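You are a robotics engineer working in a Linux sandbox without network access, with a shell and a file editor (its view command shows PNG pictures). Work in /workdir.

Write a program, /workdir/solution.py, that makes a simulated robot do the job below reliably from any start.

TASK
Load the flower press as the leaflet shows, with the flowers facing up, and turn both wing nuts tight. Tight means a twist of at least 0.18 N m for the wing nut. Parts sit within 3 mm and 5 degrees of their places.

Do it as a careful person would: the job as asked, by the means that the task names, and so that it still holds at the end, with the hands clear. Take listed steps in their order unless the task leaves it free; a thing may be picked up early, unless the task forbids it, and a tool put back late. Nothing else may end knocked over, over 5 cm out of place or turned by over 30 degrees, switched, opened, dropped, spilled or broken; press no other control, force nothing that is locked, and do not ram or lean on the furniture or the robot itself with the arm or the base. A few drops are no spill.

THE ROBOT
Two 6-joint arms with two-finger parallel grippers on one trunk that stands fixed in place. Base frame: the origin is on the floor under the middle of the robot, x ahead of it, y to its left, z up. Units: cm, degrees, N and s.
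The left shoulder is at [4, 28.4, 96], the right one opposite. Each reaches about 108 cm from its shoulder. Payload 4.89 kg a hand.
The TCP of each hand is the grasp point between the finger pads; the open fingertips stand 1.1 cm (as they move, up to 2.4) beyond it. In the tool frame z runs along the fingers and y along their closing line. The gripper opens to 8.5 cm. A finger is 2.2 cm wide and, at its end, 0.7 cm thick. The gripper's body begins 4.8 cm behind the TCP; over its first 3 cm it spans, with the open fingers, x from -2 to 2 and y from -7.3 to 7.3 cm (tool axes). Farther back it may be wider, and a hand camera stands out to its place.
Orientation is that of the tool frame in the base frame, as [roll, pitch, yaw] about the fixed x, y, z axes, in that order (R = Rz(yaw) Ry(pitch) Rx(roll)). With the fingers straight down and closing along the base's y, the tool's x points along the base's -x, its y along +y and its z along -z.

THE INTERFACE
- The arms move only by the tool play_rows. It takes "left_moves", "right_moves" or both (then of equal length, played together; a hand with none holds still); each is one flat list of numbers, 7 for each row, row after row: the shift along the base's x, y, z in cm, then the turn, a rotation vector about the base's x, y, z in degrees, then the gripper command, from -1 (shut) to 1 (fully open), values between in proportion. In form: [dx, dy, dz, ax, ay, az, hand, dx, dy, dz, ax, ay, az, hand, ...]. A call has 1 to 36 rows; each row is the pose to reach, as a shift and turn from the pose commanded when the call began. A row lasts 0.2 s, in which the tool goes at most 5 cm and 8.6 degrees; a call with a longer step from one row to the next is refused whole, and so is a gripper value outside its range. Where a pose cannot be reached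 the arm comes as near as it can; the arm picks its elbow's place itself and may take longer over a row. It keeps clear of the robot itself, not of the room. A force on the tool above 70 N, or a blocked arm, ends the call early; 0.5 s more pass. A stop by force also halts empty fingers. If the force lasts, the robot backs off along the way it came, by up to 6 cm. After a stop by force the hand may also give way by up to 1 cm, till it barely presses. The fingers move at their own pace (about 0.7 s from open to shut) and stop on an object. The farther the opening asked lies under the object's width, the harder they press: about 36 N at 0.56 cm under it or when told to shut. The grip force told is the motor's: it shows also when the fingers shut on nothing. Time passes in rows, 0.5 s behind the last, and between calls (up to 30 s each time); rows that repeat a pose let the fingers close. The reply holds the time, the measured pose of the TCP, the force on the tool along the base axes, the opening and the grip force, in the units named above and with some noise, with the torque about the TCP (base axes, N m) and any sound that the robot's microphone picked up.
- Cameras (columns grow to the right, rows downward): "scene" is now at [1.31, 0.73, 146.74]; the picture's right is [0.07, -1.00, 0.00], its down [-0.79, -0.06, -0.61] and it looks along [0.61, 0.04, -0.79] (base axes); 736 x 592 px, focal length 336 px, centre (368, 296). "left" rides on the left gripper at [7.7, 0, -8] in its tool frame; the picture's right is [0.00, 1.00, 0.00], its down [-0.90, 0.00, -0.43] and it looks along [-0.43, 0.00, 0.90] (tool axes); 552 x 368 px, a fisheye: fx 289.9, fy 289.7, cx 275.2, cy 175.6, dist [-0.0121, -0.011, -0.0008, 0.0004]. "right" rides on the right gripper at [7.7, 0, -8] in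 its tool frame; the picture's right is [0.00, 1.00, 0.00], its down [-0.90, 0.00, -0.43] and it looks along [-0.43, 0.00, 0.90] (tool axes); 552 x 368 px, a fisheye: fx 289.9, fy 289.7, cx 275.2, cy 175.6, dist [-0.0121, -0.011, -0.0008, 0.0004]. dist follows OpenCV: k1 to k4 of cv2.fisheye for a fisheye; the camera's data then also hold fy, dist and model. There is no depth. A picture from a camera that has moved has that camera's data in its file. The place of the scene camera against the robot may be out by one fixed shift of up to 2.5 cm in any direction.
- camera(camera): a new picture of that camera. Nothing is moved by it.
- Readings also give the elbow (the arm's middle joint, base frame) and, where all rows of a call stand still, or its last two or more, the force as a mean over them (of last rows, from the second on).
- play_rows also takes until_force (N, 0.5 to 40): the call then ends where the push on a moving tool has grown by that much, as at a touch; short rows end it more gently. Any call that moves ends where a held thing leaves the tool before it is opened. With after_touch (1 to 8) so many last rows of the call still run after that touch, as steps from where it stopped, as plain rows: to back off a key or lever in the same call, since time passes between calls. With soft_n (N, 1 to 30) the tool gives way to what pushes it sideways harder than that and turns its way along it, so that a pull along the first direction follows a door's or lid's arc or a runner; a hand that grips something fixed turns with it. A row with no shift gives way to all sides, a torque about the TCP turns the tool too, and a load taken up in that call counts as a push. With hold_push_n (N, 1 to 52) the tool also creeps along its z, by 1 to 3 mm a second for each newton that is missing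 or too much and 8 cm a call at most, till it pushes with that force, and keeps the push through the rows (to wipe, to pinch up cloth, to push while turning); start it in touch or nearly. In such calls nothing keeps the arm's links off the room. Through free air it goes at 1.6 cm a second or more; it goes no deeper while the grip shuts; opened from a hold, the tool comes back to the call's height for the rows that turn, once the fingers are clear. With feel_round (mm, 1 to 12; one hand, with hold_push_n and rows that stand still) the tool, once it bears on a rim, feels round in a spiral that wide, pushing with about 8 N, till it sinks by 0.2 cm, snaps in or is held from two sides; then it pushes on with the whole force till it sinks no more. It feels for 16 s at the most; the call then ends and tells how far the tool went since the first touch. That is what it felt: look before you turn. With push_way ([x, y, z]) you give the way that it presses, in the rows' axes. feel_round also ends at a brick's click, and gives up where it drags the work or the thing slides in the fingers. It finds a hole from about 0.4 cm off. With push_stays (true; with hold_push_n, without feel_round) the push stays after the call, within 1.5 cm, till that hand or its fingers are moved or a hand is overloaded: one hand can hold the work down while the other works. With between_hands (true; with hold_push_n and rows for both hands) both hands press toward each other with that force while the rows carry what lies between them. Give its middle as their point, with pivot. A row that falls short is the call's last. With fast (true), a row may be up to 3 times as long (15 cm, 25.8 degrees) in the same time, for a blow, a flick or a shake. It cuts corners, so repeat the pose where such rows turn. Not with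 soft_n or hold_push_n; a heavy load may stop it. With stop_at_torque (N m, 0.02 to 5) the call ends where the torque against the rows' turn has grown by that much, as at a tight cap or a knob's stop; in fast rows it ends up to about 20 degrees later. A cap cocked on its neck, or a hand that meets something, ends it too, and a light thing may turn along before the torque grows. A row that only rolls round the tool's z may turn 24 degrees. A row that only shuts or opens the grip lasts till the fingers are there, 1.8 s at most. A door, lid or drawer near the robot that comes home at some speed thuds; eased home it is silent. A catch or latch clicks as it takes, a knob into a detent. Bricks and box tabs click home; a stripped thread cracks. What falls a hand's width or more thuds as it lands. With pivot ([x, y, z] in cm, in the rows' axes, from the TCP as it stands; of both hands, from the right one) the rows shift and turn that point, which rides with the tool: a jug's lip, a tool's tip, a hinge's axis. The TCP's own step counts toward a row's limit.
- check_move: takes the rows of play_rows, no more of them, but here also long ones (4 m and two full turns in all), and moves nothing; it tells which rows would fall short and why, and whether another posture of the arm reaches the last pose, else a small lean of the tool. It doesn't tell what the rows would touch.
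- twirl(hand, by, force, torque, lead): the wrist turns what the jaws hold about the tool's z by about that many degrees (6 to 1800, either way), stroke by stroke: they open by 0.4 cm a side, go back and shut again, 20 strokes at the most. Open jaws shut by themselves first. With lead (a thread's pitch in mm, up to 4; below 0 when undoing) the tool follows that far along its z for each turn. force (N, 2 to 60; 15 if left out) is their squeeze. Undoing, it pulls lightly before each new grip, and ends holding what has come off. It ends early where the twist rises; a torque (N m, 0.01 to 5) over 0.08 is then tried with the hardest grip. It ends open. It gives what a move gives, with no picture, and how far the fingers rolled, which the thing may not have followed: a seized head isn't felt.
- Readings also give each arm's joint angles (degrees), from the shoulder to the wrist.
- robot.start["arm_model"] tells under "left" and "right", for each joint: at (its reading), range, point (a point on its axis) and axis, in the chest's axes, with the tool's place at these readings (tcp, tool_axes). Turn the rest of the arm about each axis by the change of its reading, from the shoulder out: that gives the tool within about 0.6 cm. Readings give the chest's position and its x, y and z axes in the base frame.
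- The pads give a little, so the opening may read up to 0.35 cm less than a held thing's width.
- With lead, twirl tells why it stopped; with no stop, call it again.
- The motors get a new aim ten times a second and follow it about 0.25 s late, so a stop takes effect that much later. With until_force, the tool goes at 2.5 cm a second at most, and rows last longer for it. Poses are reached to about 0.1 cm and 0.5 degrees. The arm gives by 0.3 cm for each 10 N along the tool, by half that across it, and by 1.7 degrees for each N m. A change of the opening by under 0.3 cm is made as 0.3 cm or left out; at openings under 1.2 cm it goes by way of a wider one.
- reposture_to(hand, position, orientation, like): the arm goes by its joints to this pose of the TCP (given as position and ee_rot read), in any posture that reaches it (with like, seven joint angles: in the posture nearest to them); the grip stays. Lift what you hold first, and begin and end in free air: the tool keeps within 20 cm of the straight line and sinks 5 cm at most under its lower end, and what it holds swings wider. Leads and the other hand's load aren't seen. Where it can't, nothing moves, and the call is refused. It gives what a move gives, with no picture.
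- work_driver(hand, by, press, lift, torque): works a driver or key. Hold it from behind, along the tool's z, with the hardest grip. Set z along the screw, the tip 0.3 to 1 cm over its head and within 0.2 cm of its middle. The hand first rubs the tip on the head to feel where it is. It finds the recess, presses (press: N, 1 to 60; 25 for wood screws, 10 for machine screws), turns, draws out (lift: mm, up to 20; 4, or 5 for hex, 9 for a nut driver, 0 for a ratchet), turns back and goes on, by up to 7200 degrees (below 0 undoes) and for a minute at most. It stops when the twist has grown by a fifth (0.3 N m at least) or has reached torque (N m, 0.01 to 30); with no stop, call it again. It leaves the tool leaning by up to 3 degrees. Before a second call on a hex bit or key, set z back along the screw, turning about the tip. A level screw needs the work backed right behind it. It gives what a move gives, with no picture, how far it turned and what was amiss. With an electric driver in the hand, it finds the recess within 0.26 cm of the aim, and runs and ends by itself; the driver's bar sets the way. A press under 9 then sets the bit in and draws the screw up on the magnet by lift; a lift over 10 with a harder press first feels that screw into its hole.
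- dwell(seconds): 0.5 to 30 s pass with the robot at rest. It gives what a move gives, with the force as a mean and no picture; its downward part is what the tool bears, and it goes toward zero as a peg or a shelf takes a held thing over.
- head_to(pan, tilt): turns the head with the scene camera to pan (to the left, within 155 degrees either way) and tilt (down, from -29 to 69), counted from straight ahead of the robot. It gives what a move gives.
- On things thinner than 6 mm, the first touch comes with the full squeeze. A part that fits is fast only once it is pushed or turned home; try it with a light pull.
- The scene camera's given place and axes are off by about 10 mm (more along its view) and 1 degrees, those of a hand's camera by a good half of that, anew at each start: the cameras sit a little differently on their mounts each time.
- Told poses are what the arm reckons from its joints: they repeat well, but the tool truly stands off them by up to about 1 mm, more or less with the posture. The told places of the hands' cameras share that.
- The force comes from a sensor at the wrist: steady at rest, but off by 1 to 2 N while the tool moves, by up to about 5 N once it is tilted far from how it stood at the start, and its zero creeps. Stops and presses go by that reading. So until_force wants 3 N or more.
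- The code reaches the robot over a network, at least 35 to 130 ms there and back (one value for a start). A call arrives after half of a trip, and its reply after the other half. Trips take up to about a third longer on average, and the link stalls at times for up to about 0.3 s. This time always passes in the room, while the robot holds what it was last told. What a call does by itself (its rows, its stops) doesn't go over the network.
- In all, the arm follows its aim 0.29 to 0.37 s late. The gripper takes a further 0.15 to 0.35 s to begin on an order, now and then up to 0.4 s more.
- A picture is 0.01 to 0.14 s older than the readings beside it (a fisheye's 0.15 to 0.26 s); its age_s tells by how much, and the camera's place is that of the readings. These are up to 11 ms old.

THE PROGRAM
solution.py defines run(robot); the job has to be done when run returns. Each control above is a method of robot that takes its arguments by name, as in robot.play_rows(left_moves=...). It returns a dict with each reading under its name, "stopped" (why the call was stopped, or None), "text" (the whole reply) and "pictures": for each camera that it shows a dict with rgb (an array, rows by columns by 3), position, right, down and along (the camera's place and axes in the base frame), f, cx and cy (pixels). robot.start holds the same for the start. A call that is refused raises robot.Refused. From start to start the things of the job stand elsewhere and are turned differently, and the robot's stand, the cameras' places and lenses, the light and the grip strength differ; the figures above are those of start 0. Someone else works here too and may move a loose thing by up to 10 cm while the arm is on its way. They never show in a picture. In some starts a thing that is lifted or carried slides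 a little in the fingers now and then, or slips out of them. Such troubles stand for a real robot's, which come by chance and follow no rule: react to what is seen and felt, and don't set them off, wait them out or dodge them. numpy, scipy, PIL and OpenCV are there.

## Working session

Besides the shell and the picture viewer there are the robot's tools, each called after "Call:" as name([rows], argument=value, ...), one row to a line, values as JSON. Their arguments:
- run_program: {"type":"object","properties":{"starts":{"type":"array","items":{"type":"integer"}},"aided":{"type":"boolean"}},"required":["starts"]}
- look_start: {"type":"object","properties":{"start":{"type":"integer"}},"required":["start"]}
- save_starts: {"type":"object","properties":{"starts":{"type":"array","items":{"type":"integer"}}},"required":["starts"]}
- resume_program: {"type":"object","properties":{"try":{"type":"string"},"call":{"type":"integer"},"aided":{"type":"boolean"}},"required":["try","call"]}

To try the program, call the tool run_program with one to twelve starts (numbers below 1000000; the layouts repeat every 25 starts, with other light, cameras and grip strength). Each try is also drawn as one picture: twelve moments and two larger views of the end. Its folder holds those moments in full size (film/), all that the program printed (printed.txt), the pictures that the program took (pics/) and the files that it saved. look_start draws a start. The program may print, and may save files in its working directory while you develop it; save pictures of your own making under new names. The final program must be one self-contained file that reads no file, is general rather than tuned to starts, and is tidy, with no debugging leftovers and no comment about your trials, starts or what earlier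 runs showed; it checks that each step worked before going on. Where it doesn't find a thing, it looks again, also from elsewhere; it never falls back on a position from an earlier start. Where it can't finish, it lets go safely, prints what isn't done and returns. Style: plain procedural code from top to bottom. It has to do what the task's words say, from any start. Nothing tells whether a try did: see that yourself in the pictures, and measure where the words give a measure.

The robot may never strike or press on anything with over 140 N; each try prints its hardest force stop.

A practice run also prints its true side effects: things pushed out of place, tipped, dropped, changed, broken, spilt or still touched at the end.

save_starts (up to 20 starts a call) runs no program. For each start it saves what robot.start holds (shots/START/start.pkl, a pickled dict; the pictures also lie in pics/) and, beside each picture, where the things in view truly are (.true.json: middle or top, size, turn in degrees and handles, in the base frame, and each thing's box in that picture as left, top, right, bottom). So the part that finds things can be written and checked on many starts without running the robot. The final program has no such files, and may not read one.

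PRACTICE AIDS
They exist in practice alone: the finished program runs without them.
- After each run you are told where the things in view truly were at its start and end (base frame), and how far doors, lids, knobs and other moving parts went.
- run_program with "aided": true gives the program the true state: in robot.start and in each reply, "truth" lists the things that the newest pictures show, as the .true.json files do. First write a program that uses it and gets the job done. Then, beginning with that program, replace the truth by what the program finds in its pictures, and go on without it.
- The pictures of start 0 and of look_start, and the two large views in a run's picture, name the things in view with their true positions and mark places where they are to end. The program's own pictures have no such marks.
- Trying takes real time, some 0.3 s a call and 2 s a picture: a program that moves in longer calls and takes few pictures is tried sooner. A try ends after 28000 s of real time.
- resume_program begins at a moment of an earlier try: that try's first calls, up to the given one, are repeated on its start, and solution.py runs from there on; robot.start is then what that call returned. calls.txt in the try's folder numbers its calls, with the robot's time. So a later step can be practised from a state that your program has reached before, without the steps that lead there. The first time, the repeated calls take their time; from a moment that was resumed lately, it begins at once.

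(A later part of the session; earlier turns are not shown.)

Call:
run_program(starts=[248,249,250,251,252,253,254,255,256,257,258,259], aided=true)

```text
start 248: the program ran to its end; ended at 2239 s after 937 calls; force stops 0; side effects: none; picture: runs/043_start248/film.png
truly, at the start (base frame, cm): press base middle [59.0, -33.0, 78.2], turned -90.0 degrees; pink flower blotter middle [49.9, -6.5, 76.2], turned -90.0 degrees; plain blotter middle [58.3, -6.5, 76.2], turned -90.0 degrees; blue flower blotter middle [58.3, -59.5, 76.2], turned -90.0 degrees; plain blotter middle [41.5, -6.5, 76.2], turned -90.0 degrees; yellow flower blotter middle [66.7, -6.5, 76.3], turned -90.0 degrees; plain blotter middle [66.7, -59.5, 76.3], turned -90.0 degrees; press plate middle [49.9, -59.5, 76.6], turned -90.0 degrees; washer middle [42.0, -55.5, 75.9], turned -90.0 degrees; washer middle [42.0, -63.5, 75.9], turned -90.0 degrees; wing nut middle [49.3, -36.5, 75.7], turned -110.0 degrees; wing nut middle [52.5, -30.7, 75.8], turned -71.0 degrees; large blue mat middle [45.5, -86.0, 74.0], turned 174.0 degrees; flower pressing board middle [54.0, -33.0, 75.1], turned -90.0 degrees; large blue mat middle [73.0, -76.3, 74.0], turned 177.0 degrees; grey silicone mat middle [62.8, -35.2, 74.1], turned 180.0 degrees
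truly, at the end (base frame, cm): press base middle [59.2, -33.3, 78.2], turned -92.0 degrees; pink flower blotter middle [59.2, -33.4, 77.0], turned -92.0 degrees; plain blotter middle [58.3, -6.5, 76.2], turned -90.0 degrees; blue flower blotter middle [58.3, -59.5, 76.2], turned -90.0 degrees; plain blotter middle [59.2, -33.4, 77.4], turned -92.0 degrees; yellow flower blotter middle [66.7, -6.5, 76.3], turned -90.0 degrees; plain blotter middle [66.7, -59.5, 76.3], turned -90.0 degrees; press plate middle [49.9, -59.5, 76.6], turned -90.0 degrees; washer middle [42.0, -55.5, 75.9], turned -90.0 degrees; washer middle [42.0, -63.5, 75.9], turned -90.0 degrees; wing nut middle [34.3, -31.2, 74.6], turned -65.0 degrees; wing nut middle [40.2, -31.0, 75.7], turned -150.0 degrees; flower pressing board middle [54.0, -33.0, 75.1], turned -90.0 degrees; grey silicone mat middle [62.8, -35.3, 74.1], turned 180.0 degrees; flower press leaflet middle [83.5, -41.0, 87.4], turned -90.0 degrees

start 249: the program ran to its end; ended at 1821 s after 790 calls; force stops 0; side effects: fp blotter0 on the floor; picture: runs/043_start249/film.png
truly, at the start (base frame, cm): press base middle [68.2, 14.1, 78.2], turned -51.0 degrees; pink flower blotter middle [46.9, 23.6, 76.2], turned -45.0 degrees; plain blotter middle [52.9, 29.6, 76.2], turned -45.0 degrees; blue flower blotter middle [90.4, -7.9, 76.2], turned -45.0 degrees; plain blotter middle [41.0, 17.7, 76.2], turned -45.0 degrees; yellow flower blotter middle [58.8, 35.5, 76.3], turned -45.0 degrees; plain blotter middle [96.3, -2.0, 76.3], turned -45.0 degrees; press plate middle [84.4, -13.8, 76.6], turned -45.0 degrees; washer middle [76.0, -16.6, 75.9], turned -45.0 degrees; washer middle [81.7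, -22.3, 75.9], turned -45.0 degrees; wing nut middle [61.0, 8.8, 75.7], turned -92.0 degrees; wing nut middle [63.5, 1.5, 75.7], turned 3.0 degrees; stencil wallet middle [81.0, 53.4, 90.7], turned -135.0 degrees; baking paper roll middle [75.7, 60.9, 88.8], turned -135.0 degrees; cling film box middle [71.3, 63.5, 93.2], turned -135.0 degrees; flower press leaflet middle [95.1, 23.0, 87.4], turned -45.0 degrees
truly, at the end (base frame, cm): press base middle [68.4, 14.9, 78.2], turned -53.0 degrees; pink flower blotter middle [31.1, -27.7, 0.5], turned -90.0 degrees; plain blotter middle [55.2, 30.9, 76.2], turned -69.0 degrees; blue flower blotter middle [90.4, -7.9, 76.2], turned -45.0 degrees; plain blotter middle [38.9, 18.1, 76.2], turned -57.0 degrees; yellow flower blotter middle [60.5, 38.5, 75.9], turned -57.0 degrees; plain blotter middle [96.3, -2.0, 76.3], turned -45.0 degrees; press plate middle [84.4, -13.8, 76.6], turned -45.0 degrees; washer middle [76.0, -16.6, 75.9], turned -45.0 degrees; washer middle [81.7, -22.3, 75.9], turned -45.0 degrees; wing nut middle [57.1, 5.8, 75.6], turned -78.0 degrees; wing nut middle [63.1, 1.2, 75.7], turned -5.0 degrees; grey silicone mat middle [76.4, 12.5, 74.1], turned -135.0 degrees; flower pressing board middle [68.6, 7.8, 75.1], turned -45.0 degrees; flower press leaflet middle [95.1, 23.0, 87.4], turned -45.0 degrees; large blue mat middle [112.6, -9.3, 74.0], turned -138.0 degrees

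start 250: the program ran to its end; ended at 1492 s after 438 calls; force stops 0; side effects: none; picture: runs/043_start250/film.png
truly, at the start (base frame, cm): press base middle [68.2, 9.5, 78.2], turned -107.0 degrees; pink flower blotter middle [43.4, 20.1, 76.2], turned -45.0 degrees; plain blotter middle [49.4, 26.0, 76.2], turned -45.0 degrees; blue flower blotter middle [86.8, -11.5, 76.2], turned -45.0 degrees; plain blotter middle [37.5, 14.1, 76.2], turned -45.0 degrees; yellow flower blotter middle [55.3, 32.0, 76.3], turned -45.0 degrees; plain blotter middle [92.8, -5.5, 76.3], turned -45.0 degrees; press plate middle [80.9, -17.4, 76.6], turned -45.0 degrees; washer middle [72.5, -20.2, 75.9], turned -45.0 degrees; washer middle [78.1, -25.8, 75.9], turned -45.0 degrees; wing nut middle [56.2, 2.5, 75.9], turned -45.0 degrees; wing nut middle [63.3, -4.6, 75.9], turned -45.0 degrees; flower pressing board middle [65.1, 4.2, 75.1], turned -45.0 degrees; grey silicone mat middle [72.9, 8.9, 74.1], turned -135.0 degrees; stencil wallet middle [77.5, 49.9, 90.7], turned -135.0 degrees; flower press leaflet middle [91.6, 19.4, 87.4], turned -45.0 degrees
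truly, at the end (base frame, cm): press base middle [67.9, 6.8, 78.2], turned -107.0 degrees; pink flower blotter middle [68.0, 6.8, 77.0], turned -107.0 degrees; plain blotter middle [67.9, 6.7, 78.2], turned -107.0 degrees; blue flower blotter middle [67.9, 6.8, 77.8], turned -107.0 degrees; plain blotter middle [67.9, 6.9, 77.4], turned -107.0 degrees; yellow flower blotter middle [55.0, 32.6, 76.3], turned -42.0 degrees; plain blotter middle [92.8, -5.5, 76.3], turned -45.0 degrees; press plate middle [73.5, 16.1, 77.8], turned -15.0 degrees; washer middle [72.5, -20.2, 75.9], turned -45.0 degrees; washer middle [78.1, -25.8, 75.9], turned -45.0 degrees; wing nut middle [56.2, 2.5, 75.9], turned -45.0 degrees; wing nut middle [63.3, -4.6, 75.9], turned -45.0 degrees; grey silicone mat middle [72.9, 8.9, 74.1], turned -135.0 degrees; flower press leaflet middle [91.7, 19.5, 87.4], turned -45.0 degrees; flower pressing board middle [65.1, 4.2, 75.1], turned -45.0 degrees; cling film box middle [67.8, 60.0, 93.2], turned -135.0 degrees

start 251: the program ran to its end; ended at 1366 s after 557 calls; force stops 0; side effects: none; picture: runs/043_start251/film.png
truly, at the start (base frame, cm): press base middle [67.7, 16.6, 78.2], turned -121.0 degrees; pink flower blotter middle [46.9, 23.6, 76.2], turned -45.0 degrees; plain blotter middle [52.9, 29.6, 76.2], turned -45.0 degrees; blue flower blotter middle [90.4, -7.9, 76.2], turned -45.0 degrees; plain blotter middle [41.0, 17.7, 76.2], turned -45.0 degrees; yellow flower blotter middle [58.8, 35.5, 76.3], turned -45.0 degrees; plain blotter middle [96.3, -2.0, 76.3], turned -45.0 degrees; press plate middle [84.4, -13.8, 76.6], turned -45.0 degrees; washer middle [76.0, -16.6, 75.9], turned -45.0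 degrees; washer middle [81.7, -22.3, 75.9], turned -45.0 degrees; wing nut middle [74.4, 3.6, 75.8], turned -13.0 degrees; wing nut middle [70.8, 6.0, 75.8], turned -157.0 degrees; flower pressing board middle [68.6, 7.8, 75.1], turned -45.0 degrees; grey silicone mat middle [76.4, 12.5, 74.1], turned -135.0 degrees; stencil wallet middle [81.0, 53.4, 90.7], turned -135.0 degrees
truly, at the end (base frame, cm): press base middle [67.6, 16.7, 78.2], turned -121.0 degrees; pink flower blotter middle [67.6, 16.7, 77.0], turned -121.0 degrees; blue flower blotter middle [67.5, 16.6, 77.8], turned -121.0 degrees; plain blotter middle [67.6, 16.6, 77.4], turned -121.0 degrees; press plate middle [67.6, 16.7, 79.8], turned -122.0 degrees; washer middle [64.5, 5.7, 75.1], turned 111.0 degrees; washer middle [81.7, -22.3, 75.9], turned -45.0 degrees; wing nut middle [74.2, 3.7, 75.7], turned -13.0 degrees; wing nut middle [70.6, 5.9, 75.7], turned -157.0 degrees; flower pressing board middle [68.6, 7.8, 75.1], turned -45.0 degrees; grey silicone mat middle [76.4, 12.5, 74.1], turned -135.0 degrees; flower press leaflet middle [95.1, 23.0, 87.4], turned -45.0 degrees; olive craft mat middle [89.3, 38.7, 74.0], turned -135.0 degrees

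start 252: the program ran to its end; ended at 643 s after 238 calls; force stops 0; side effects: none; picture: runs/043_start252/film.png
truly, at the start (base frame, cm): press base middle [79.2, 0.9, 78.2], turned -159.0 degrees; pink flower blotter middle [46.9, 16.6, 76.2], turned -45.0 degrees; plain blotter middle [52.9, 22.5, 76.2], turned -45.0 degrees; blue flower blotter middle [90.4, -15.0, 76.2], turned -45.0 degrees; plain blotter middle [41.0, 10.6, 76.2], turned -45.0 degrees; yellow flower blotter middle [58.8, 28.4, 76.3], turned -45.0 degrees; plain blotter middle [96.3, -9.0, 76.3], turned -45.0 degrees; press plate middle [84.4, -20.9, 76.6], turned -45.0 degrees; washer middle [76.0, -23.7, 75.9], turned -45.0 degrees; washer middle [81.7, -29.3, 75.9], turned -45.0 degrees; wing nut middle [62.2, 5.1, 75.8], turned -31.0 degrees; wing nut middle [64.8, -5.3, 75.7], turned -60.0 degrees; flower pressing board middle [68.6, 0.7, 75.1], turned -45.0 degrees; stencil wallet middle [81.0, 46.4, 90.7], turned -135.0 degrees; cling film box middle [71.3, 56.5, 93.2], turned -135.0 degrees; grey silicone mat middle [76.4, 5.4, 74.1], turned -135.0 degrees
truly, at the end (base frame, cm): press base middle [79.2, 0.9, 78.2], turned -159.0 degrees; pink flower blotter middle [79.2, 0.9, 77.0], turned 20.0 degrees; plain blotter middle [52.9, 22.5, 76.2], turned -45.0 degrees; blue flower blotter middle [41.0, 10.6, 76.2], turned -45.0 degrees; plain blotter middle [79.2, 0.9, 77.4], turned 20.0 degrees; yellow flower blotter middle [58.8, 28.4, 76.3], turned -45.0 degrees; plain blotter middle [96.3, -9.0, 76.3], turned -45.0 degrees; wing nut middle [62.0, 5.2, 75.7], turned -31.0 degrees; flower pressing board middle [68.6, 0.7, 75.1], turned -45.0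 degrees; grey silicone mat middle [76.4, 5.4, 74.1], turned -135.0 degrees; cling film box middle [71.3, 56.5, 93.2], turned -135.0 degrees; transfer tape roll middle [73.8, 68.6, 90.7], turned -135.0 degrees; baking paper roll middle [75.7, 53.8, 88.8], turned -135.0 degrees

start 253: the program ran to its end; ended at 2242 s after 908 calls; force stops 0; side effects: none; picture: runs/043_start253/film.png
truly, at the start (base frame, cm): press base middle [69.1, 2.7, 78.2], turned -113.0 degrees; pink flower blotter middle [47.0, 9.5, 76.2], turned -45.0 degrees; plain blotter middle [52.9, 15.4, 76.2], turned -45.0 degrees; blue flower blotter middle [90.4, -22.1, 76.2], turned -45.0 degrees; plain blotter middle [41.0, 3.5, 76.2], turned -45.0 degrees; yellow flower blotter middle [58.8, 21.4, 76.3], turned -45.0 degrees; plain blotter middle [96.3, -16.1, 76.3], turned -45.0 degrees; press plate middle [84.4, -28.0, 76.6], turned -45.0 degrees; washer middle [76.0, -30.8, 75.9], turned -45.0 degrees; washer middle [81.7, -36.4, 75.9], turned -45.0 degrees; wing nut middle [75.1, -7.5, 75.8], turned 75.0 degrees; wing nut middle [72.6, -14.6, 75.8], turned 91.0 degrees; flower pressing board middle [68.6, -6.4, 75.1], turned -45.0 degrees; grey silicone mat middle [76.4, -1.7, 74.1], turned -135.0 degrees; stencil wallet middle [81.0, 39.3, 90.7], turned -135.0 degrees; cling film box middle [71.3, 49.4, 93.2], turned -135.0 degrees
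truly, at the end (base frame, cm): press base middle [69.4, 3.1, 78.2], turned -114.0 degrees; pink flower blotter middle [69.4, 3.2, 77.0], turned -114.0 degrees; plain blotter middle [69.4, 3.1, 77.4], turned -114.0 degrees; blue flower blotter middle [90.4, -22.1, 76.2], turned -45.0 degrees; plain blotter middle [41.0, 3.5, 76.2], turned -45.0 degrees; yellow flower blotter middle [58.8, 21.3, 76.3], turned -45.0 degrees; plain blotter middle [96.3, -16.1, 76.3], turned -45.0 degrees; press plate middle [84.4, -28.0, 76.6], turned -45.0 degrees; washer middle [76.0, -30.8, 75.9], turned -45.0 degrees; washer middle [81.7, -36.4, 75.9], turned -45.0 degrees; wing nut middle [57.3, -11.5, 75.7], turned 23.0 degrees; wing nut middle [70.0, -14.5, 75.9], turned 131.0 degrees; flower pressing board middle [68.6, -6.4, 75.1], turned -45.0 degrees; grey silicone mat middle [76.4, -1.7, 74.1], turned -135.0 degrees; flower press leaflet middle [95.1, 8.8, 87.4], turned -45.0 degrees

start 254: the program ran to its end; ended at 1810 s after 742 calls; force stops 0; side effects: none; picture: runs/043_start254/film.png
truly, at the start (base frame, cm): press base middle [68.6, 14.9, 78.2], turned -45.0 degrees; pink flower blotter middle [43.4, 27.2, 76.2], turned -45.0 degrees; plain blotter middle [49.3, 33.1, 76.2], turned -45.0 degrees; blue flower blotter middle [86.8, -4.4, 76.2], turned -45.0 degrees; plain blotter middle [37.5, 21.2, 76.2], turned -45.0 degrees; yellow flower blotter middle [55.3, 39.0, 76.3], turned -45.0 degrees; plain blotter middle [92.8, 1.6, 76.3], turned -45.0 degrees; press plate middle [80.9, -10.3, 76.6], turned -45.0 degrees; washer middle [72.5, -13.1, 75.9], turned -45.0 degrees; washer middle [78.1, -18.7, 75.9], turned -45.0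 degrees; wing nut middle [67.7, 0.3, 75.7], turned 180.0 degrees; wing nut middle [63.1, 10.8, 75.8], turned -48.0 degrees; flower pressing board middle [65.0, 11.3, 75.1], turned -45.0 degrees; grey silicone mat middle [72.9, 16.0, 74.1], turned -135.0 degrees; stencil wallet middle [77.4, 57.0, 90.7], turned -135.0 degrees
truly, at the end (base frame, cm): press base middle [68.5, 14.7, 78.2], turned -45.0 degrees; pink flower blotter middle [68.5, 14.7, 77.0], turned -45.0 degrees; plain blotter middle [68.4, 14.8, 77.4], turned -45.0 degrees; blue flower blotter middle [67.3, 23.3, 77.0], turned -61.0 degrees; plain blotter middle [37.5, 21.1, 76.2], turned -45.0 degrees; yellow flower blotter middle [55.0, 39.8, 76.3], turned -49.0 degrees; plain blotter middle [95.7, -0.4, 76.3], turned -40.0 degrees; press plate middle [81.0, -10.6, 76.6], turned -48.0 degrees; washer middle [72.6, -13.0, 75.9], turned -45.0 degrees; washer middle [78.3, -18.7, 75.9], turned -45.0 degrees; wing nut middle [68.1, -0.4, 75.7], turned -159.0 degrees; wing nut middle [63.0, 10.5, 75.6], turned -44.0 degrees; grey silicone mat middle [72.9, 16.0, 74.1], turned -135.0 degrees; flower pressing board middle [65.1, 11.3, 75.1], turned -45.0 degrees; flower press leaflet middle [91.6, 26.5, 87.4], turned -45.0 degrees; olive craft mat middle [85.7, 42.3, 74.0], turned -135.0 degrees

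start 255: the program ran to its end; ended at 1361 s after 557 calls; force stops 0; side effects: none; picture: runs/043_start255/film.png
truly, at the start (base frame, cm): press base middle [67.7, 27.8, 78.2], turned -55.0 degrees; pink flower blotter middle [43.4, 34.2, 76.2], turned -45.0 degrees; plain blotter middle [49.3, 40.2, 76.2], turned -45.0 degrees; blue flower blotter middle [86.8, 2.7, 76.2], turned -45.0 degrees; plain blotter middle [37.5, 28.3, 76.2], turned -45.0 degrees; yellow flower blotter middle [55.3, 46.1, 76.3], turned -45.0 degrees; plain blotter middle [92.8, 8.6, 76.3], turned -45.0 degrees; press plate middle [80.9, -3.2, 76.6], turned -45.0 degrees; washer middle [72.5, -6.0, 75.9], turned -45.0 degrees; washer middle [78.1, -11.7, 75.9], turned -45.0 degrees; wing nut middle [54.0, 18.5, 75.7], turned 19.0 degrees; wing nut middle [63.5, 15.9, 75.8], turned -171.0 degrees; stencil wallet middle [77.4, 64.0, 90.7], turned -135.0 degrees; flower pressing board middle [65.0, 18.4, 75.1], turned -45.0 degrees; grey silicone mat middle [72.9, 23.1, 74.1], turned -135.0 degrees; flower press leaflet middle [91.5, 33.6, 87.4], turned -45.0 degrees
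truly, at the end (base frame, cm): press base middle [67.7, 28.0, 78.2], turned -54.0 degrees; press plate middle [67.7, 28.1, 79.8], turned -53.0 degrees; washer middle [66.0, 20.2, 75.1], turned 2.0 degrees; washer middle [78.1, -11.7, 75.9], turned -45.0 degrees; wing nut middle [53.8, 18.4, 75.7], turned 19.0 degrees; wing nut middle [63.3, 15.8, 75.7], turned -171.0 degrees; flower pressing board middle [65.1, 18.4, 75.1], turned -45.0 degrees; grey silicone mat middle [72.9, 23.1, 74.1], turned -135.0 degrees; flower press leaflet middle [91.6, 33.6, 87.4], turned -45.0 degrees; olive craft mat middle [85.7, 49.3, 74.0], turned -135.0 degrees

start 256: the program ran to its end; ended at 818 s after 263 calls; force stops 0; side effects: none; picture: runs/043_start256/film.png
truly, at the start (base frame, cm): press base middle [76.7, 13.6, 78.2], turned 151.0 degrees; pink flower blotter middle [47.0, 23.6, 76.2], turned -45.0 degrees; plain blotter middle [52.9, 29.6, 76.2], turned -45.0 degrees; blue flower blotter middle [90.4, -7.9, 76.2], turned -45.0 degrees; plain blotter middle [41.0, 17.7, 76.2], turned -45.0 degrees; yellow flower blotter middle [58.8, 35.5, 76.3], turned -45.0 degrees; plain blotter middle [96.3, -2.0, 76.3], turned -45.0 degrees; press plate middle [84.4, -13.9, 76.6], turned -45.0 degrees; washer middle [76.0, -16.6, 75.9], turned -45.0 degrees; washer middle [81.7, -22.3, 75.9], turned -45.0 degrees; wing nut middle [63.4, 3.7, 75.7], turned 74.0 degrees; wing nut middle [62.4, 8.9, 75.8], turned -68.0 degrees; stencil wallet middle [81.0, 53.4, 90.7], turned -135.0 degrees; cling film box middle [71.3, 63.5, 93.2], turned -135.0 degrees; baking paper roll middle [75.7, 60.8, 88.8], turned -135.0 degrees; flower pressing board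 middle [68.6, 7.8, 75.1], turned -45.0 degrees
truly, at the end (base frame, cm): press base middle [76.2, 13.8, 78.2], turned 150.0 degrees; pink flower blotter middle [76.2, 13.8, 77.1], turned -30.0 degrees; plain blotter middle [76.3, 13.8, 77.5], turned -30.0 degrees; blue flower blotter middle [76.2, 13.8, 77.9], turned -30.0 degrees; plain blotter middle [76.2, 13.9, 78.3], turned -29.0 degrees; yellow flower blotter middle [58.8, 35.5, 76.3], turned -45.0 degrees; plain blotter middle [96.5, -1.9, 76.3], turned -47.0 degrees; press plate middle [99.8, 3.7, 75.3], turned 136.0 degrees; washer middle [76.0, -16.6, 75.9], turned -45.0 degrees; washer middle [81.7, -22.3, 75.9], turned -45.0 degrees; wing nut middle [63.4, 3.5, 75.7], turned 74.0 degrees; wing nut middle [62.5, 8.7, 75.7], turned -68.0 degrees; flower press leaflet middle [96.0, 24.4, 87.4], turned -44.0 degrees; grey silicone mat middle [76.4, 12.4, 74.1], turned -135.0 degrees; flower pressing board middle [68.6, 7.8, 75.1], turned -45.0 degrees; olive craft mat middle [89.3, 38.7, 74.0], turned -135.0 degrees

start 257: the program ran to its end; ended at 2016 s after 843 calls; force stops 0; side effects: none; picture: runs/043_start257/film.png
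truly, at the start (base frame, cm): press base middle [72.6, 15.1, 78.2], turned -56.0 degrees; pink flower blotter middle [43.4, 27.2, 76.2], turned -45.0 degrees; plain blotter middle [49.4, 33.1, 76.2], turned -45.0 degrees; blue flower blotter middle [86.8, -4.4, 76.2], turned -45.0 degrees; plain blotter middle [37.5, 21.2, 76.2], turned -45.0 degrees; yellow flower blotter middle [55.3, 39.0, 76.3], turned -45.0 degrees; plain blotter middle [92.8, 1.6, 76.3], turned -45.0 degrees; press plate middle [80.9, -10.3, 76.6], turned -45.0 degrees; washer middle [72.5, -13.1, 75.9], turned -45.0 degrees; washer middle [78.1, -18.7, 75.9], turned -45.0 degrees; wing nut middle [68.2, 3.3, 75.8], turned -5.0 degrees; wing nut middle [59.7, 6.8, 75.7], turned -30.0 degrees; flower pressing board middle [65.1, 11.3, 75.1], turned -45.0 degrees; grey silicone mat middle [72.9, 16.0, 74.1], turned -135.0 degrees; flower press leaflet middle [91.6, 26.5, 87.4], turned -45.0 degrees
truly, at the end (base frame, cm): press base middle [72.6, 15.1, 78.2], turned -56.0 degrees; pink flower blotter middle [72.7, 15.0, 77.0], turned -56.0 degrees; plain blotter middle [72.6, 15.1, 77.4], turned -56.0 degrees; blue flower blotter middle [86.8, -4.4, 76.2], turned -45.0 degrees; plain blotter middle [37.5, 21.2, 76.2], turned -45.0 degrees; yellow flower blotter middle [55.2, 39.1, 76.3], turned -45.0 degrees; plain blotter middle [92.8, 1.5, 76.3], turned -45.0 degrees; press plate middle [80.9, -10.3, 76.6], turned -45.0 degrees; washer middle [72.5, -13.1, 75.9], turned -45.0 degrees; washer middle [78.1, -18.8, 75.9], turned -45.0 degrees; wing nut middle [60.8, 29.0, 76.0], turned -127.0 degrees; wing nut middle [63.2, 31.1, 76.0], turned -28.0 degrees; grey silicone mat middle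 [72.9, 16.0, 74.1], turned -135.0 degrees; flower pressing board middle [65.0, 11.3, 75.1], turned -45.0 degrees; olive craft mat middle [85.7, 42.2, 74.0], turned -135.0 degrees; flower press leaflet middle [92.2, 27.1, 87.4], turned -45.0 degrees

start 258: the program ran to its end; ended at 1685 s after 627 calls; force stops 0; side effects: fp nut1 on the floor; picture: runs/043_start258/film.png
truly, at the start (base frame, cm): press base middle [72.1, 4.2, 78.2], turned -45.0 degrees; pink flower blotter middle [46.9, 16.6, 76.2], turned -45.0 degrees; plain blotter middle [52.9, 22.5, 76.2], turned -45.0 degrees; blue flower blotter middle [90.4, -15.0, 76.2], turned -45.0 degrees; plain blotter middle [41.0, 10.6, 76.2], turned -45.0 degrees; yellow flower blotter middle [58.8, 28.4, 76.3], turned -45.0 degrees; plain blotter middle [96.3, -9.0, 76.3], turned -45.0 degrees; press plate middle [84.4, -20.9, 76.6], turned -45.0 degrees; washer middle [76.0, -23.7, 75.9], turned -45.0 degrees; washer middle [81.7, -29.3, 75.9], turned -45.0 degrees; wing nut middle [66.5, -5.3, 75.7], turned 27.0 degrees; wing nut middle [63.7, 1.2, 75.8], turned -106.0 degrees; flower pressing board middle [68.6, 0.7, 75.1], turned -45.0 degrees; grey silicone mat middle [76.4, 5.4, 74.1], turned -135.0 degrees; stencil wallet middle [81.0, 46.4, 90.7], turned -135.0 degrees; cling film box middle [71.3, 56.5, 93.2], turned -135.0 degrees
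truly, at the end (base frame, cm): press base middle [73.6, 5.8, 78.2], turned -58.0 degrees; pink flower blotter middle [73.7, 5.8, 77.0], turned -59.0 degrees; plain blotter middle [73.6, 5.7, 77.4], turned -58.0 degrees; blue flower blotter middle [90.4, -15.0, 76.2], turned -45.0 degrees; plain blotter middle [40.3, 10.1, 76.2], turned -55.0 degrees; yellow flower blotter middle [58.8, 28.4, 76.3], turned -45.0 degrees; plain blotter middle [97.7, -10.2, 76.3], turned -43.0 degrees; press plate middle [64.1, -8.9, 75.6], turned -50.0 degrees; washer middle [76.0, -23.7, 75.9], turned -45.0 degrees; washer middle [81.7, -29.3, 75.9], turned -45.0 degrees; wing nut middle [60.3, -10.3, 75.7], turned -57.0 degrees; flower pressing board middle [68.6, 0.7, 75.1], turned -45.0 degrees; grey silicone mat middle [76.4, 5.4, 74.1], turned -135.0 degrees; flower press leaflet middle [95.1, 15.9, 87.4], turned -45.0 degrees

start 259: the program ran to its end; ended at 2126 s after 926 calls; force stops 0; side effects: none; picture: runs/043_start259/film.png
truly, at the start (base frame, cm): press base middle [59.7, -27.0, 78.2], turned -32.0 degrees; pink flower blotter middle [49.9, -6.5, 76.2], turned -90.0 degrees; plain blotter middle [58.3, -6.5, 76.2], turned -90.0 degrees; blue flower blotter middle [58.3, -59.5, 76.2], turned -90.0 degrees; plain blotter middle [41.5, -6.5, 76.2], turned -90.0 degrees; yellow flower blotter middle [66.7, -6.5, 76.3], turned -90.0 degrees; plain blotter middle [66.7, -59.5, 76.3], turned -90.0 degrees; press plate middle [49.9, -59.5, 76.6], turned -90.0 degrees; washer middle [42.0, -55.5, 75.9], turned -90.0 degrees; washer middle [42.0, -63.5, 75.9], turned -90.0 degrees; wing nut middle [45.7, -26.4, 75.7], turned -108.0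 degrees; wing nut middle [48.1, -40.4, 75.7], turned -26.0 degrees; large blue mat middle [45.5, -86.0, 74.0], turned 174.0 degrees; cling film box middle [95.4, 4.5, 93.2], turned -180.0 degrees; stencil wallet middle [95.0, -9.5, 90.7], turned -180.0 degrees; large blue mat middle [73.0, -76.3, 74.0], turned 177.0 degrees
truly, at the end (base frame, cm): press base middle [59.7, -27.0, 78.2], turned -32.0 degrees; pink flower blotter middle [59.7, -27.0, 77.0], turned -32.0 degrees; plain blotter middle [59.7, -27.0, 77.4], turned -32.0 degrees; blue flower blotter middle [59.7, -27.0, 77.8], turned -32.0 degrees; plain blotter middle [59.7, -26.9, 78.2], turned -32.0 degrees; yellow flower blotter middle [59.7, -27.0, 78.6], turned -32.0 degrees; plain blotter middle [59.6, -27.0, 79.0], turned -32.0 degrees; press plate middle [59.7, -27.1, 79.8], turned -32.0 degrees; washer middle [42.0, -55.5, 75.9], turned -90.0 degrees; wing nut middle [41.5, -28.7, 75.7], turned 3.0 degrees; wing nut middle [44.5, -21.8, 75.9], turned 159.0 degrees; flower pressing board middle [54.0, -33.0, 75.1], turned -90.0 degrees; grey silicone mat middle [62.8, -35.3, 74.1], turned 180.0 degrees; flower press leaflet middle [83.5, -41.0, 87.4], turned -90.0 degrees
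```

```bash
cd /workdir; for s in 248 249 250 251 252 253 254 255 256 257 258 259; do echo "== $s $(grep -h 'MODE\|CYCLE\|END' runs/043_start$s/log.txt | sed 's/\[.*\] //; s/CYCLE //' | tr '\n' ' ') $(grep -c 'Trying again' runs/043_start$s/log.txt) $(grep 'real time' runs/043_start$s/log.txt | sed 's/.*real/real/')"; done; cat runs/043_start*/log.txt | grep "Trying again" | sed 's/row [0-9]*//; s/; the comm.*//' | sort | uniq -c | sort -rn | cut -c1-130
```

```text
== 248 MODE n 2 6 4 1 8 4 3 7 4 3 3 2 END 1  13 real time 3058 cpu 169
== 249 MODE l 1 1 1 5 3 4 4 6 3 3 1 2 5 2 1 3 1 4 4 END 2  30 real time 3003 cpu 254
== 250 MODE l 1 END 14  11 real time 2345 cpu 527
== 251 MODE w 1 1 4 1 9 1 1 1 END 2  12 real time 3027 cpu 112
== 252 MODE f 1 2 2 END 0  3 real time 1055 cpu 76
== 253 MODE n 2 5 2 2 2 7 6 5 3 4 4 2 2 END 2  18 real time 3006 cpu 162
== 254 MODE l 1 2 4 6 4 4 2 3 3 4 2 3 6 12 END 0  26 real time 3019 cpu 214
== 255 MODE w 2 4 4 4 1 4 1 END 2  16 real time 3055 cpu 110
== 256 MODE l 1 END 14  8 real time 1370 cpu 184
== 257 MODE n 2 2 2 10 2 4 END 14  11 real time 2657 cpu 134
== 258 MODE l 1 3 2 3 2 3 3 5 4 END 14  13 real time 2607 cpu 366
== 259 MODE n 2 2 1 3 2 8 6 1 4 2 2 END 3  15 real time 3091 cpu 160
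    101 Trying again: dropped on purpose
     16 Trying again: stopped in  (left hand): the held thing left the tool
     11 Trying again: the fingers did not get hold of the blue
     10 Trying again: the plate layer is not in sight
      9 Trying again: the fingers did not catch the washer's rim
      7 Trying again: the plate is out of reach
      6 Trying again: the fingers did not get hold of the nut
      3 Trying again: the fingers did not get hold of the plate
      3 Trying again: stopped in  (right hand): the held thing left the tool
      3 Trying again: flipped on purpose
      2 Trying again: the fingers did not get hold of the washer
      2 Trying again: the fingers did not get hold of the pink
      1 Trying again: the pink layer is not in sight
      1 Trying again: the nut is out of reach
      1 Trying again: the fingers met something on the way to the plate
```

```bash
cd /workdir && ls && wc -l src/*.py && cat build.sh && ls runs 2>/dev/null | tail -5
```

```text
__pycache__
build.sh
cal1.py
cal18.npy
cam0.py
col.py
col0.pkl
col1.pkl
crop.py
dry.py
e1.py
e2.py
e3.py
e4.py
ed.py
exp.py
exp2.py
final.py
geo1.py
geo2.py
kin0.py
leaf.py
lf.sh
lg.sh
lib0.py
lib1.py
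lib2.py
m.png
m2.png
m3.png
mleft.png
mont.py
mounts.pkl
mright.png
o1.txt
o2.txt
pics
recal.py
resume.py
runs
shots
show.py
solution.py
src
src_v1
src_v2
src_v3
src_v4
src_v5
start0
t1.py
t_a.py
t_b.py
t_b2.py
t_b3.py
t_c.py
t_cr.py
t_dry.py
t_dw.py
t_find.py
t_g.py
t_ho.py
t_m.py
t_n.py
t_n2.py
t_o.py
t_plan.py
t_pr.py
t_s.py
t_sh.py
t_sw.py
t_t.py
t_w.py
t_wg.py
t_ws.py
t_ws2.py
t_ws3.py
tab.py
ws3.pkl
x_drop.py
x_feel.py
x_flat.py
x_flat2.py
x_last.py
x_stress.py
x_stress2.py
  169 src/a_head.py
  272 src/b_arms.py
  289 src/c_vision.py
  115 src/d_small.py
   87 src/dev.py
  194 src/e_survey.py
  260 src/f_grip.py
  242 src/g_layers.py
  152 src/h_washers.py
  279 src/i_nuts.py
   67 src/z_run.py
 2126 total
#!/bin/bash
# build.sh [final] [extra]
cd /workdir; cat src/[a-z]_*.py > final.py
if [ "$1" = final ]; then cp final.py solution.py; else cat final.py src/dev.py $1 > solution.py; fi
python -m pyflakes final.py 2>/dev/null; python -m py_compile solution.py; wc -l final.py
043_start255
043_start256
043_start257
043_start258
043_start259
```

```bash
cd /workdir && cat src/dev.py && cat src/z_run.py && cat src/a_head.py
```

```text
# ==== DEV HARNESS ====
import pickle, functools, time, copy
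D = SimpleNamespace(n=0, truth={}, ctx=[], calls=0, step=0, skip=0, last=99)
def _r(a, n=2): return np.round(np.asarray(a, float), n).tolist()
def _pose(p): return f"{_r(place(p))} y{yaw_of(p):.2f} t{tilt_of(p):.1f}"
import builtins
def print(*a):
    builtins.print(*a, file=open('log.txt', 'a'))
    if str(a[0]).startswith('Stopped'): builtins.print(str(a[0])[:110])
def log(*a): print(f"[{D.calls} p{D.n}]", *a)
def state(): return {k: v for k, v in vars(W).items() if k not in ('robot', 'reply')}
class Spy:
    def __init__(s, robot): s.r = robot; s.start = robot.start; s.Refused = robot.Refused
    def __getattr__(s, name):
        def call(**kw):
            t0 = time.time(); r = getattr(s.r, name)(**kw); D.calls += 1
            open('trace.txt', 'a').write(f"{D.calls} {time.time() - t0:.1f}s {r.get('clock')} {'/'.join(D.ctx[-2:])} {[(k, len(v) // 7 if k.endswith('moves') else v) for k, v in kw.items()]} " + ' '.join(f"{r.get(W.worker + '_' + k)}" for k in ('position', 'ee_rot', 'force', 'ft_torque', 'gripper_width', 'gripper_force')) + f" {(r.get('stopped') or '')[:60]}\n")
            if 'truth' in r: D.truth = r['truth']
            if r.get('stopped') and 'asked' not in r['stopped']: log('STOP', r['stopped'][:160])
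            for l in r.get('text', '').split('\n'):
                if 'out of reach' in l or 'sound' in l or 'heard' in l: log('NOTE', l[:200])
            if name == 'camera':
                D.n += 1
                pickle.dump(dict(pic=r['pictures'][kw['camera']], hand=kw['camera'], reply={k: v for k, v in W.reply.items() if k not in ('pictures', 'truth')},
                                 truth=r.get('truth'), ctx=list(D.ctx), W=pickle.dumps(state())), open(f'p{D.n:03d}.pkl', 'wb'))
            return r
        return call
def near(name, p):
    c = [t for t in D.truth if name in t['name']]
    if not c: return 'no truth'
    t = min(c, key=lambda t: norm(np.array(t['centre']) - p)); return f"T{t['centre']} y{t['yaw']} t{t['tilt']}"
def wrap(name, show=None):
    f = globals().get(name)
    if f is None: return
    @functools.wraps(f)
    def g(*a, **k):
        D.ctx.append(name)
        try: r = f(*a, **k)
        finally: D.ctx.pop()
        if show:
            m = show(r, *a, **k)
            if m: log(name, m)
        return r
    globals()[name] = g
def tn(k): return {'plate': 'press plate', 'nut': 'wing nut'}.get(k, k)
wrap('survey', lambda r: f"{[(c.kind, _r(place(c.pose)[:2], 1)) for c in W.loose]} base {_pose(W.base)}")
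wrap('calibrate', lambda r, h: f"{h} top {r:.2f} mount {_r(W.mount[h])}")
wrap('sight_card', lambda r, h, c, g: f"{h} {c.kind} {r} {'OVER ' * bool(c.overturned)}{_pose(c.pose)} {near(tn(c.kind), place(c.pose))}")
wrap('spot_card', lambda r, c, *a: f"{c.kind} {r} {_pose(c.pose)} {near(tn(c.kind), place(c.pose))}")
wrap('press_flat', lambda r, h, p: f"{r} {_r(p)}")
wrap('fit_base', lambda r, v, p, *a: None if a else f"{_pose(r[0])} q{r[1]:.2f} {near('press base', place(p))}")
_cg = check_grip
def check_grip(v):
    g = W.held.grip; _cg(v); r = W.held.grip
    log('check_grip', f"{W.held.kind} d{_r(place(r) - place(g))} {_r(turn_of(r @ inv(g)), 1)} world {_pose(v.tool @ r)} {near(tn(W.held.kind), place(v.tool))}")
wrap('take', lambda r, h, t, *a, **k: f"{h} {t.kind} w{opening(h)} f{W.reply[h + '_gripper_force']} tilt {tilt_of(W.aim[h]):.0f} q{_r(W.reply[h + '_joint angles'], 0)}")
wrap('find_small', lambda r, k: f"{[(c.kind, _r(place(c.pose), 1)) for c in W.loose]}")
wrap('sight_washer', lambda r, h, c, y: f"{h} {r} {_pose(c.pose)} {near('washer', place(c.pose))}")
wrap('nut_pose', lambda r, v, c: f"{_pose(r[0])} mid{_r(carried(r[0], Z * .94))} roll {np.degrees(np.arcsin(r[0][2, 0])):.0f} q{r[1]:.2f} {near('wing nut', c)}")
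wrap('nut_in_hand', lambda r, *a: f"q{r[1]:.2f}")
wrap('plan_standing', lambda r, n: f"{r[0]:.1f} {r[1]}" + ('' if r[3] is None else f" goal {_pose(r[3])}"))
wrap('plan_shifting', lambda r, n: f"{r[0]:.1f} {r[1]}")
wrap('plan_threading', lambda r, n, s: f"{r}")
wrap('upward_force', lambda r, h: f"{r} z{measured(h)[2, 3]:.2f} nut {_pose(measured(h) @ W.held.grip)}")
wrap('thread_washer', lambda r, h, *a: f"done {near('washer', place(measured(h)))}")
wrap('turn_nut', lambda r, s, a, **k: f"{s} {r} turned {W.nuts[s].turned:.0f} T{W.reply[W.worker + '_ft_torque'][2]} w{opening(W.worker)} {_r(place(measured(W.worker)))}" + (f" {near('wing nut', bolt(s, 6))} {near('press base', bolt(s, 6))}" if D.truth else ''))
wrap('pinch_wings', lambda r, s, l: None if 'tighten' not in D.ctx else f"room {r[0]:.0f} free {r[1]}")
for _n in ('search_card', 'sight_base', 'thread_card', 'confirm_card', 'measure_base', 'sight_nut', 'thread_nut', 'set_down'): wrap(_n)
wrap('recover', lambda r: 'recovered')
wrap('shove', lambda r, t: f"{t.kind} to {_pose(t.pose)}")
wrap('sight_wings', lambda r, s: f"{r} {(W.nuts[s].wings + yaw_of(W.base)) % 180:.0f} bolt {_r(bolt(s, 0)[:2])} {near('wing nut', bolt(s, 6))}")
for _n in ('load_layer', 'fit_washer', 'start_nut', 'run_down', 'tighten'): wrap(_n, lambda r, k: f"{k} -> {r} at {W.reply.get('clock')}")
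_persist = persist
def persist(step, argument, **k):
    D.step += 1
    if D.step < D.skip: return
    pickle.dump(state(), open(f'w{D.step:02d}_{D.calls:04d}_{step.__name__}.pkl', 'wb'))
    _persist(step, argument, **k)
    if D.step >= D.last: raise Trouble('end of test')
_run = run
def run(robot):
    t0 = time.time()
    try: _run(Spy(robot))
    finally:
        log('real time', round(time.time() - t0), 'cpu', round(time.process_time()))
# ---------------------------------------------------------------- the job

def begin(robot):
    W.robot, W.reply = robot, robot.start
    W.arm = {hand: learn_arm(hand) for hand in HANDS}
    W.aim = {hand: measured(hand) for hand in HANDS}
    W.width = {hand: FULL_OPEN for hand in HANDS}
    W.mount = {hand: np.zeros(6) for hand in HANDS}
    W.worker, W.held, W.spread = "right", None, FULL_OPEN
    W.top, W.base, W.astray = 75.0, None, False
    W.loose, W.racks, W.pegs = [], [], []
    W.stack, W.way, W.washers, W.nuts = [], 0, [], {}
    W.missed, W.duds, W.let_go_at = [], [], 0.0
    W.obstacles = [box(np.eye(4), (400, 400, W.top + 26))]


def recover():
    """After a step has gone wrong: puts down what is still held and takes the hand clear."""
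    hand, thing = W.worker, W.held
    if thing is not None and holding(hand, thing.width):
        with suppress(Trouble):
            lift(hand, 4)
        with suppress(Trouble):
            set_down(hand)
    if W.held is not None and holding(hand, thing.width):
        with suppress(Trouble):
            lift(hand, W.top - carried(W.aim[hand], load(hand))[:, 2].min(), step=0.5, until_force=5)
    if W.held is not None:
        thing.lost = True
        thing.grip = inv(measured(hand)) @ level(place(measured(hand)) * (1, 1, 0) + Z * W.top, yaw_of(measured(hand) @ thing.grip))
    with suppress(Trouble):
        ease_off(hand)
        let_go(hand, Z * np.clip(W.top + 12 - W.aim[hand][2, 3], 0, 4))
        if W.astray:
            search_base(hand)


def persist(step, argument, goes=20):
    """Repeats a step till it says that it is done."""
    reason = "it got no further"
    for _ in range(goes):
        try:
            if step(argument):
                return
        except Trouble as trouble:
            reason = str(trouble)
            print("Trying again:", reason)
            recover()
    raise Trouble(reason)


def run(robot):
    begin(robot)
    steps = [(f"loading layer {count} ({kind})", load_layer, kind) for count, kind in enumerate(ORDER, 1)]
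    steps += [("fitting a washer", fit_washer, side) for side in SIDES]
    steps += [("screwing a nut on", fit_nut, side) for side in SIDES]
    steps += [("tightening a nut", tighten, side) for side in (1, -1, 1)]
    try:
        survey()
        while steps:
            persist(*steps[0][1:])
            steps.pop(0)
    except Trouble as trouble:
        print(f"Stopped: {trouble}. Not done: {', '.join(name for name, _, _ in steps)}.")
    for hand in HANDS:
        with suppress(Trouble):
            park(hand)
"""Loads the flower press as its leaflet shows and turns both wing nuts tight.

Lengths are in cm, angles in degrees. A pose is a 4 x 4 matrix in the base frame.
A part's frame stands in the middle of its underside, with x along its length.
"""
from contextlib import suppress
from itertools import product
from types import SimpleNamespace

import cv2
import numpy as np
from numpy.linalg import inv, norm
from scipy.optimize import minimize
from scipy.spatial.transform import Rotation

HANDS = ("left", "right")
X, Y, Z = np.eye(3)

# The kit. The leaflet's order of layers, from the base up.
ORDER = ("pink", "plain", "blue", "plain", "yellow", "plain", "plate")
BOARD = np.array([76.0, 34.0])
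RAIL, RAIL_X = np.array([0.8, 4.4, 1.0]), 5.5
BASE = np.array([19.8, 8.0, 1.8])
BOLT_X, BOLT_TOP, BOLT_RADIUS, HOLE_RADIUS = 8.0, 6.3, 0.29, 0.37
BLOTTER = np.array([19.0, 5.4, 0.4])
PLATE = np.array([19.0, 5.4, 1.2])
WASHER = np.array([2.2, 2.2, 0.2])
NUT, PITCH = np.array([3.6, 1.5, 1.9]), 0.1
HUB_RADIUS, HUB_FLATS, HUB_HEIGHT = 0.75, 1.39, 0.9
WING = np.array([(0.7, 0.25), (1.6, 0.75), (1.8, 1.4), (1.45, 1.87), (1.05, 1.8), (0.6, 0.9)])
WING_THICK, WING_WIDTH = 0.28, 1.0
SIDES = (-1, 1)

# The twist to tighten to, in N m: well above the 0.18 asked, and below what would turn the whole press.
TIGHT = 0.35

# Each layer's log red/green and green/blue, and how far its print stands out from them.
LOOKS = {"plain": (0.03, 0.02, 0.0), "pink": (0.28, -0.11, 0.85), "blue": (-0.15, -0.14, 0.6),
         "yellow": (0.09, 0.61, 0.7), "plate": (0.34, 0.30, 0.15)}

# The hand, in the tool frame.
CAMERA = np.array([7.7, 0.0, -8.0])
HAND_BALLS = np.array([(0, 4.6, -6.3, 2.4), (0, -4.6, -6.3, 2.4), (0, 0, -9.5, 4.0), (0, 0, -15, 4.5),
                       (0, 0, -24, 6.5), (7.9, 0, -9.0, 2.6), (5.0, 0, -11.0, 2.0)])
FULL_OPEN = 8.5
GIVE = 0.03  # cm for each newton along the tool

# What the program knows as it goes.
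W = SimpleNamespace()


class Trouble(Exception):
    """A step did not work out."""


# ---------------------------------------------------------------- geometry

def shift(vector):
    pose = np.eye(4)
    pose[:3, 3] = vector
    return pose


def twist(vector):
    """The turn given by a rotation vector."""
    pose = np.eye(4)
    pose[:3, :3] = cv2.Rodrigues(np.radians(np.asarray(vector, float)))[0]
    return pose


def nudge(six):
    return shift(six[:3]) @ twist(six[3:6])


def turn_of(pose):
    return Rotation.from_matrix(pose[:3, :3]).as_rotvec(degrees=True)


def place(pose):
    return pose[:3, 3]


def axes(pose):
    return shift(-place(pose)) @ pose


def carried(pose, points):
    return np.asarray(points, float) @ pose[:3, :3].T + place(pose)


def yaw_of(pose):
    return np.degrees(np.arctan2(pose[1, 0], pose[0, 0]))


def tilt_of(pose):
    """The angle between a pose's z axis and the vertical."""
    return np.degrees(np.arccos(min(1.0, abs(pose[2, 2]))))


def level(position, yaw=0.0):
    return shift(position) @ twist(Z * yaw)


def down(yaw, tilt=0.0, lean=0.0):
    """Fingers down, camera looking toward yaw; tilt points them forward, lean to the side."""
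    return twist(Z * yaw) @ twist(-Y * tilt) @ twist(X * lean) @ twist(Y * 180)


def sind(angle):
    return np.sin(np.radians(angle))


def cosd(angle):
    return np.cos(np.radians(angle))


def ring(count):
    angles = np.arange(count) * 360 / count
    return np.stack([cosd(angles), sind(angles), 0 * angles], -1)


def about(point, angle):
    """The turn about the vertical through a point."""
    return level(point, angle) @ shift(-np.asarray(point))


def cheapest(options):
    return min(options, key=lambda option: option[0])


def size_of(kind):
    return {"plate": PLATE, "washer": WASHER, "nut": NUT}.get(kind, BLOTTER)


def nut_pieces():
    """The corners of the nut's eight-sided hub and of its two wings."""
    hub = np.vstack([HUB_RADIUS * ring(8), HUB_RADIUS * ring(8) + Z * HUB_HEIGHT])
    return [hub] + [np.array([(side * x, y * WING_THICK / 2, z) for x, z in WING for y in SIDES]) for side in SIDES]


def shape_of(kind):
    """Points that span a part."""
    if kind == "nut":
        return np.vstack(nut_pieces())
    return np.array(list(product(np.linspace(-0.5, 0.5, 9), (-0.5, 0, 0.5), (0, 1)))) * size_of(kind)


def box(pose, size):
    """A box standing on a pose, as its middle pose and half sizes."""
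    return pose @ shift(Z * size[2] / 2), np.asarray(size, float) / 2


def gaps(points, boxes):
    """Each point's distance to the nearest box."""
    local = [np.abs((points - place(pose)) @ pose[:3, :3]) - half for pose, half in boxes]
    return norm(np.maximum(local, 0), axis=-1).min(0)


def screened(eye, sights, boxes):
    """Whether each sight line, from the eye to eye + sight, runs through a box."""
    hit = np.zeros(sights.shape[:-1], bool)
    for pose, half in boxes:
        start, step = (eye - place(pose)) @ pose[:3, :3], sights @ pose[:3, :3] + 1e-9
        one, other = (-half - start) / step, (half - start) / step
        enter, leave = np.minimum(one, other).max(-1), np.maximum(one, other).min(-1)
        hit |= (enter < leave) & (enter < 1) & (leave > 0)
    return hit
```

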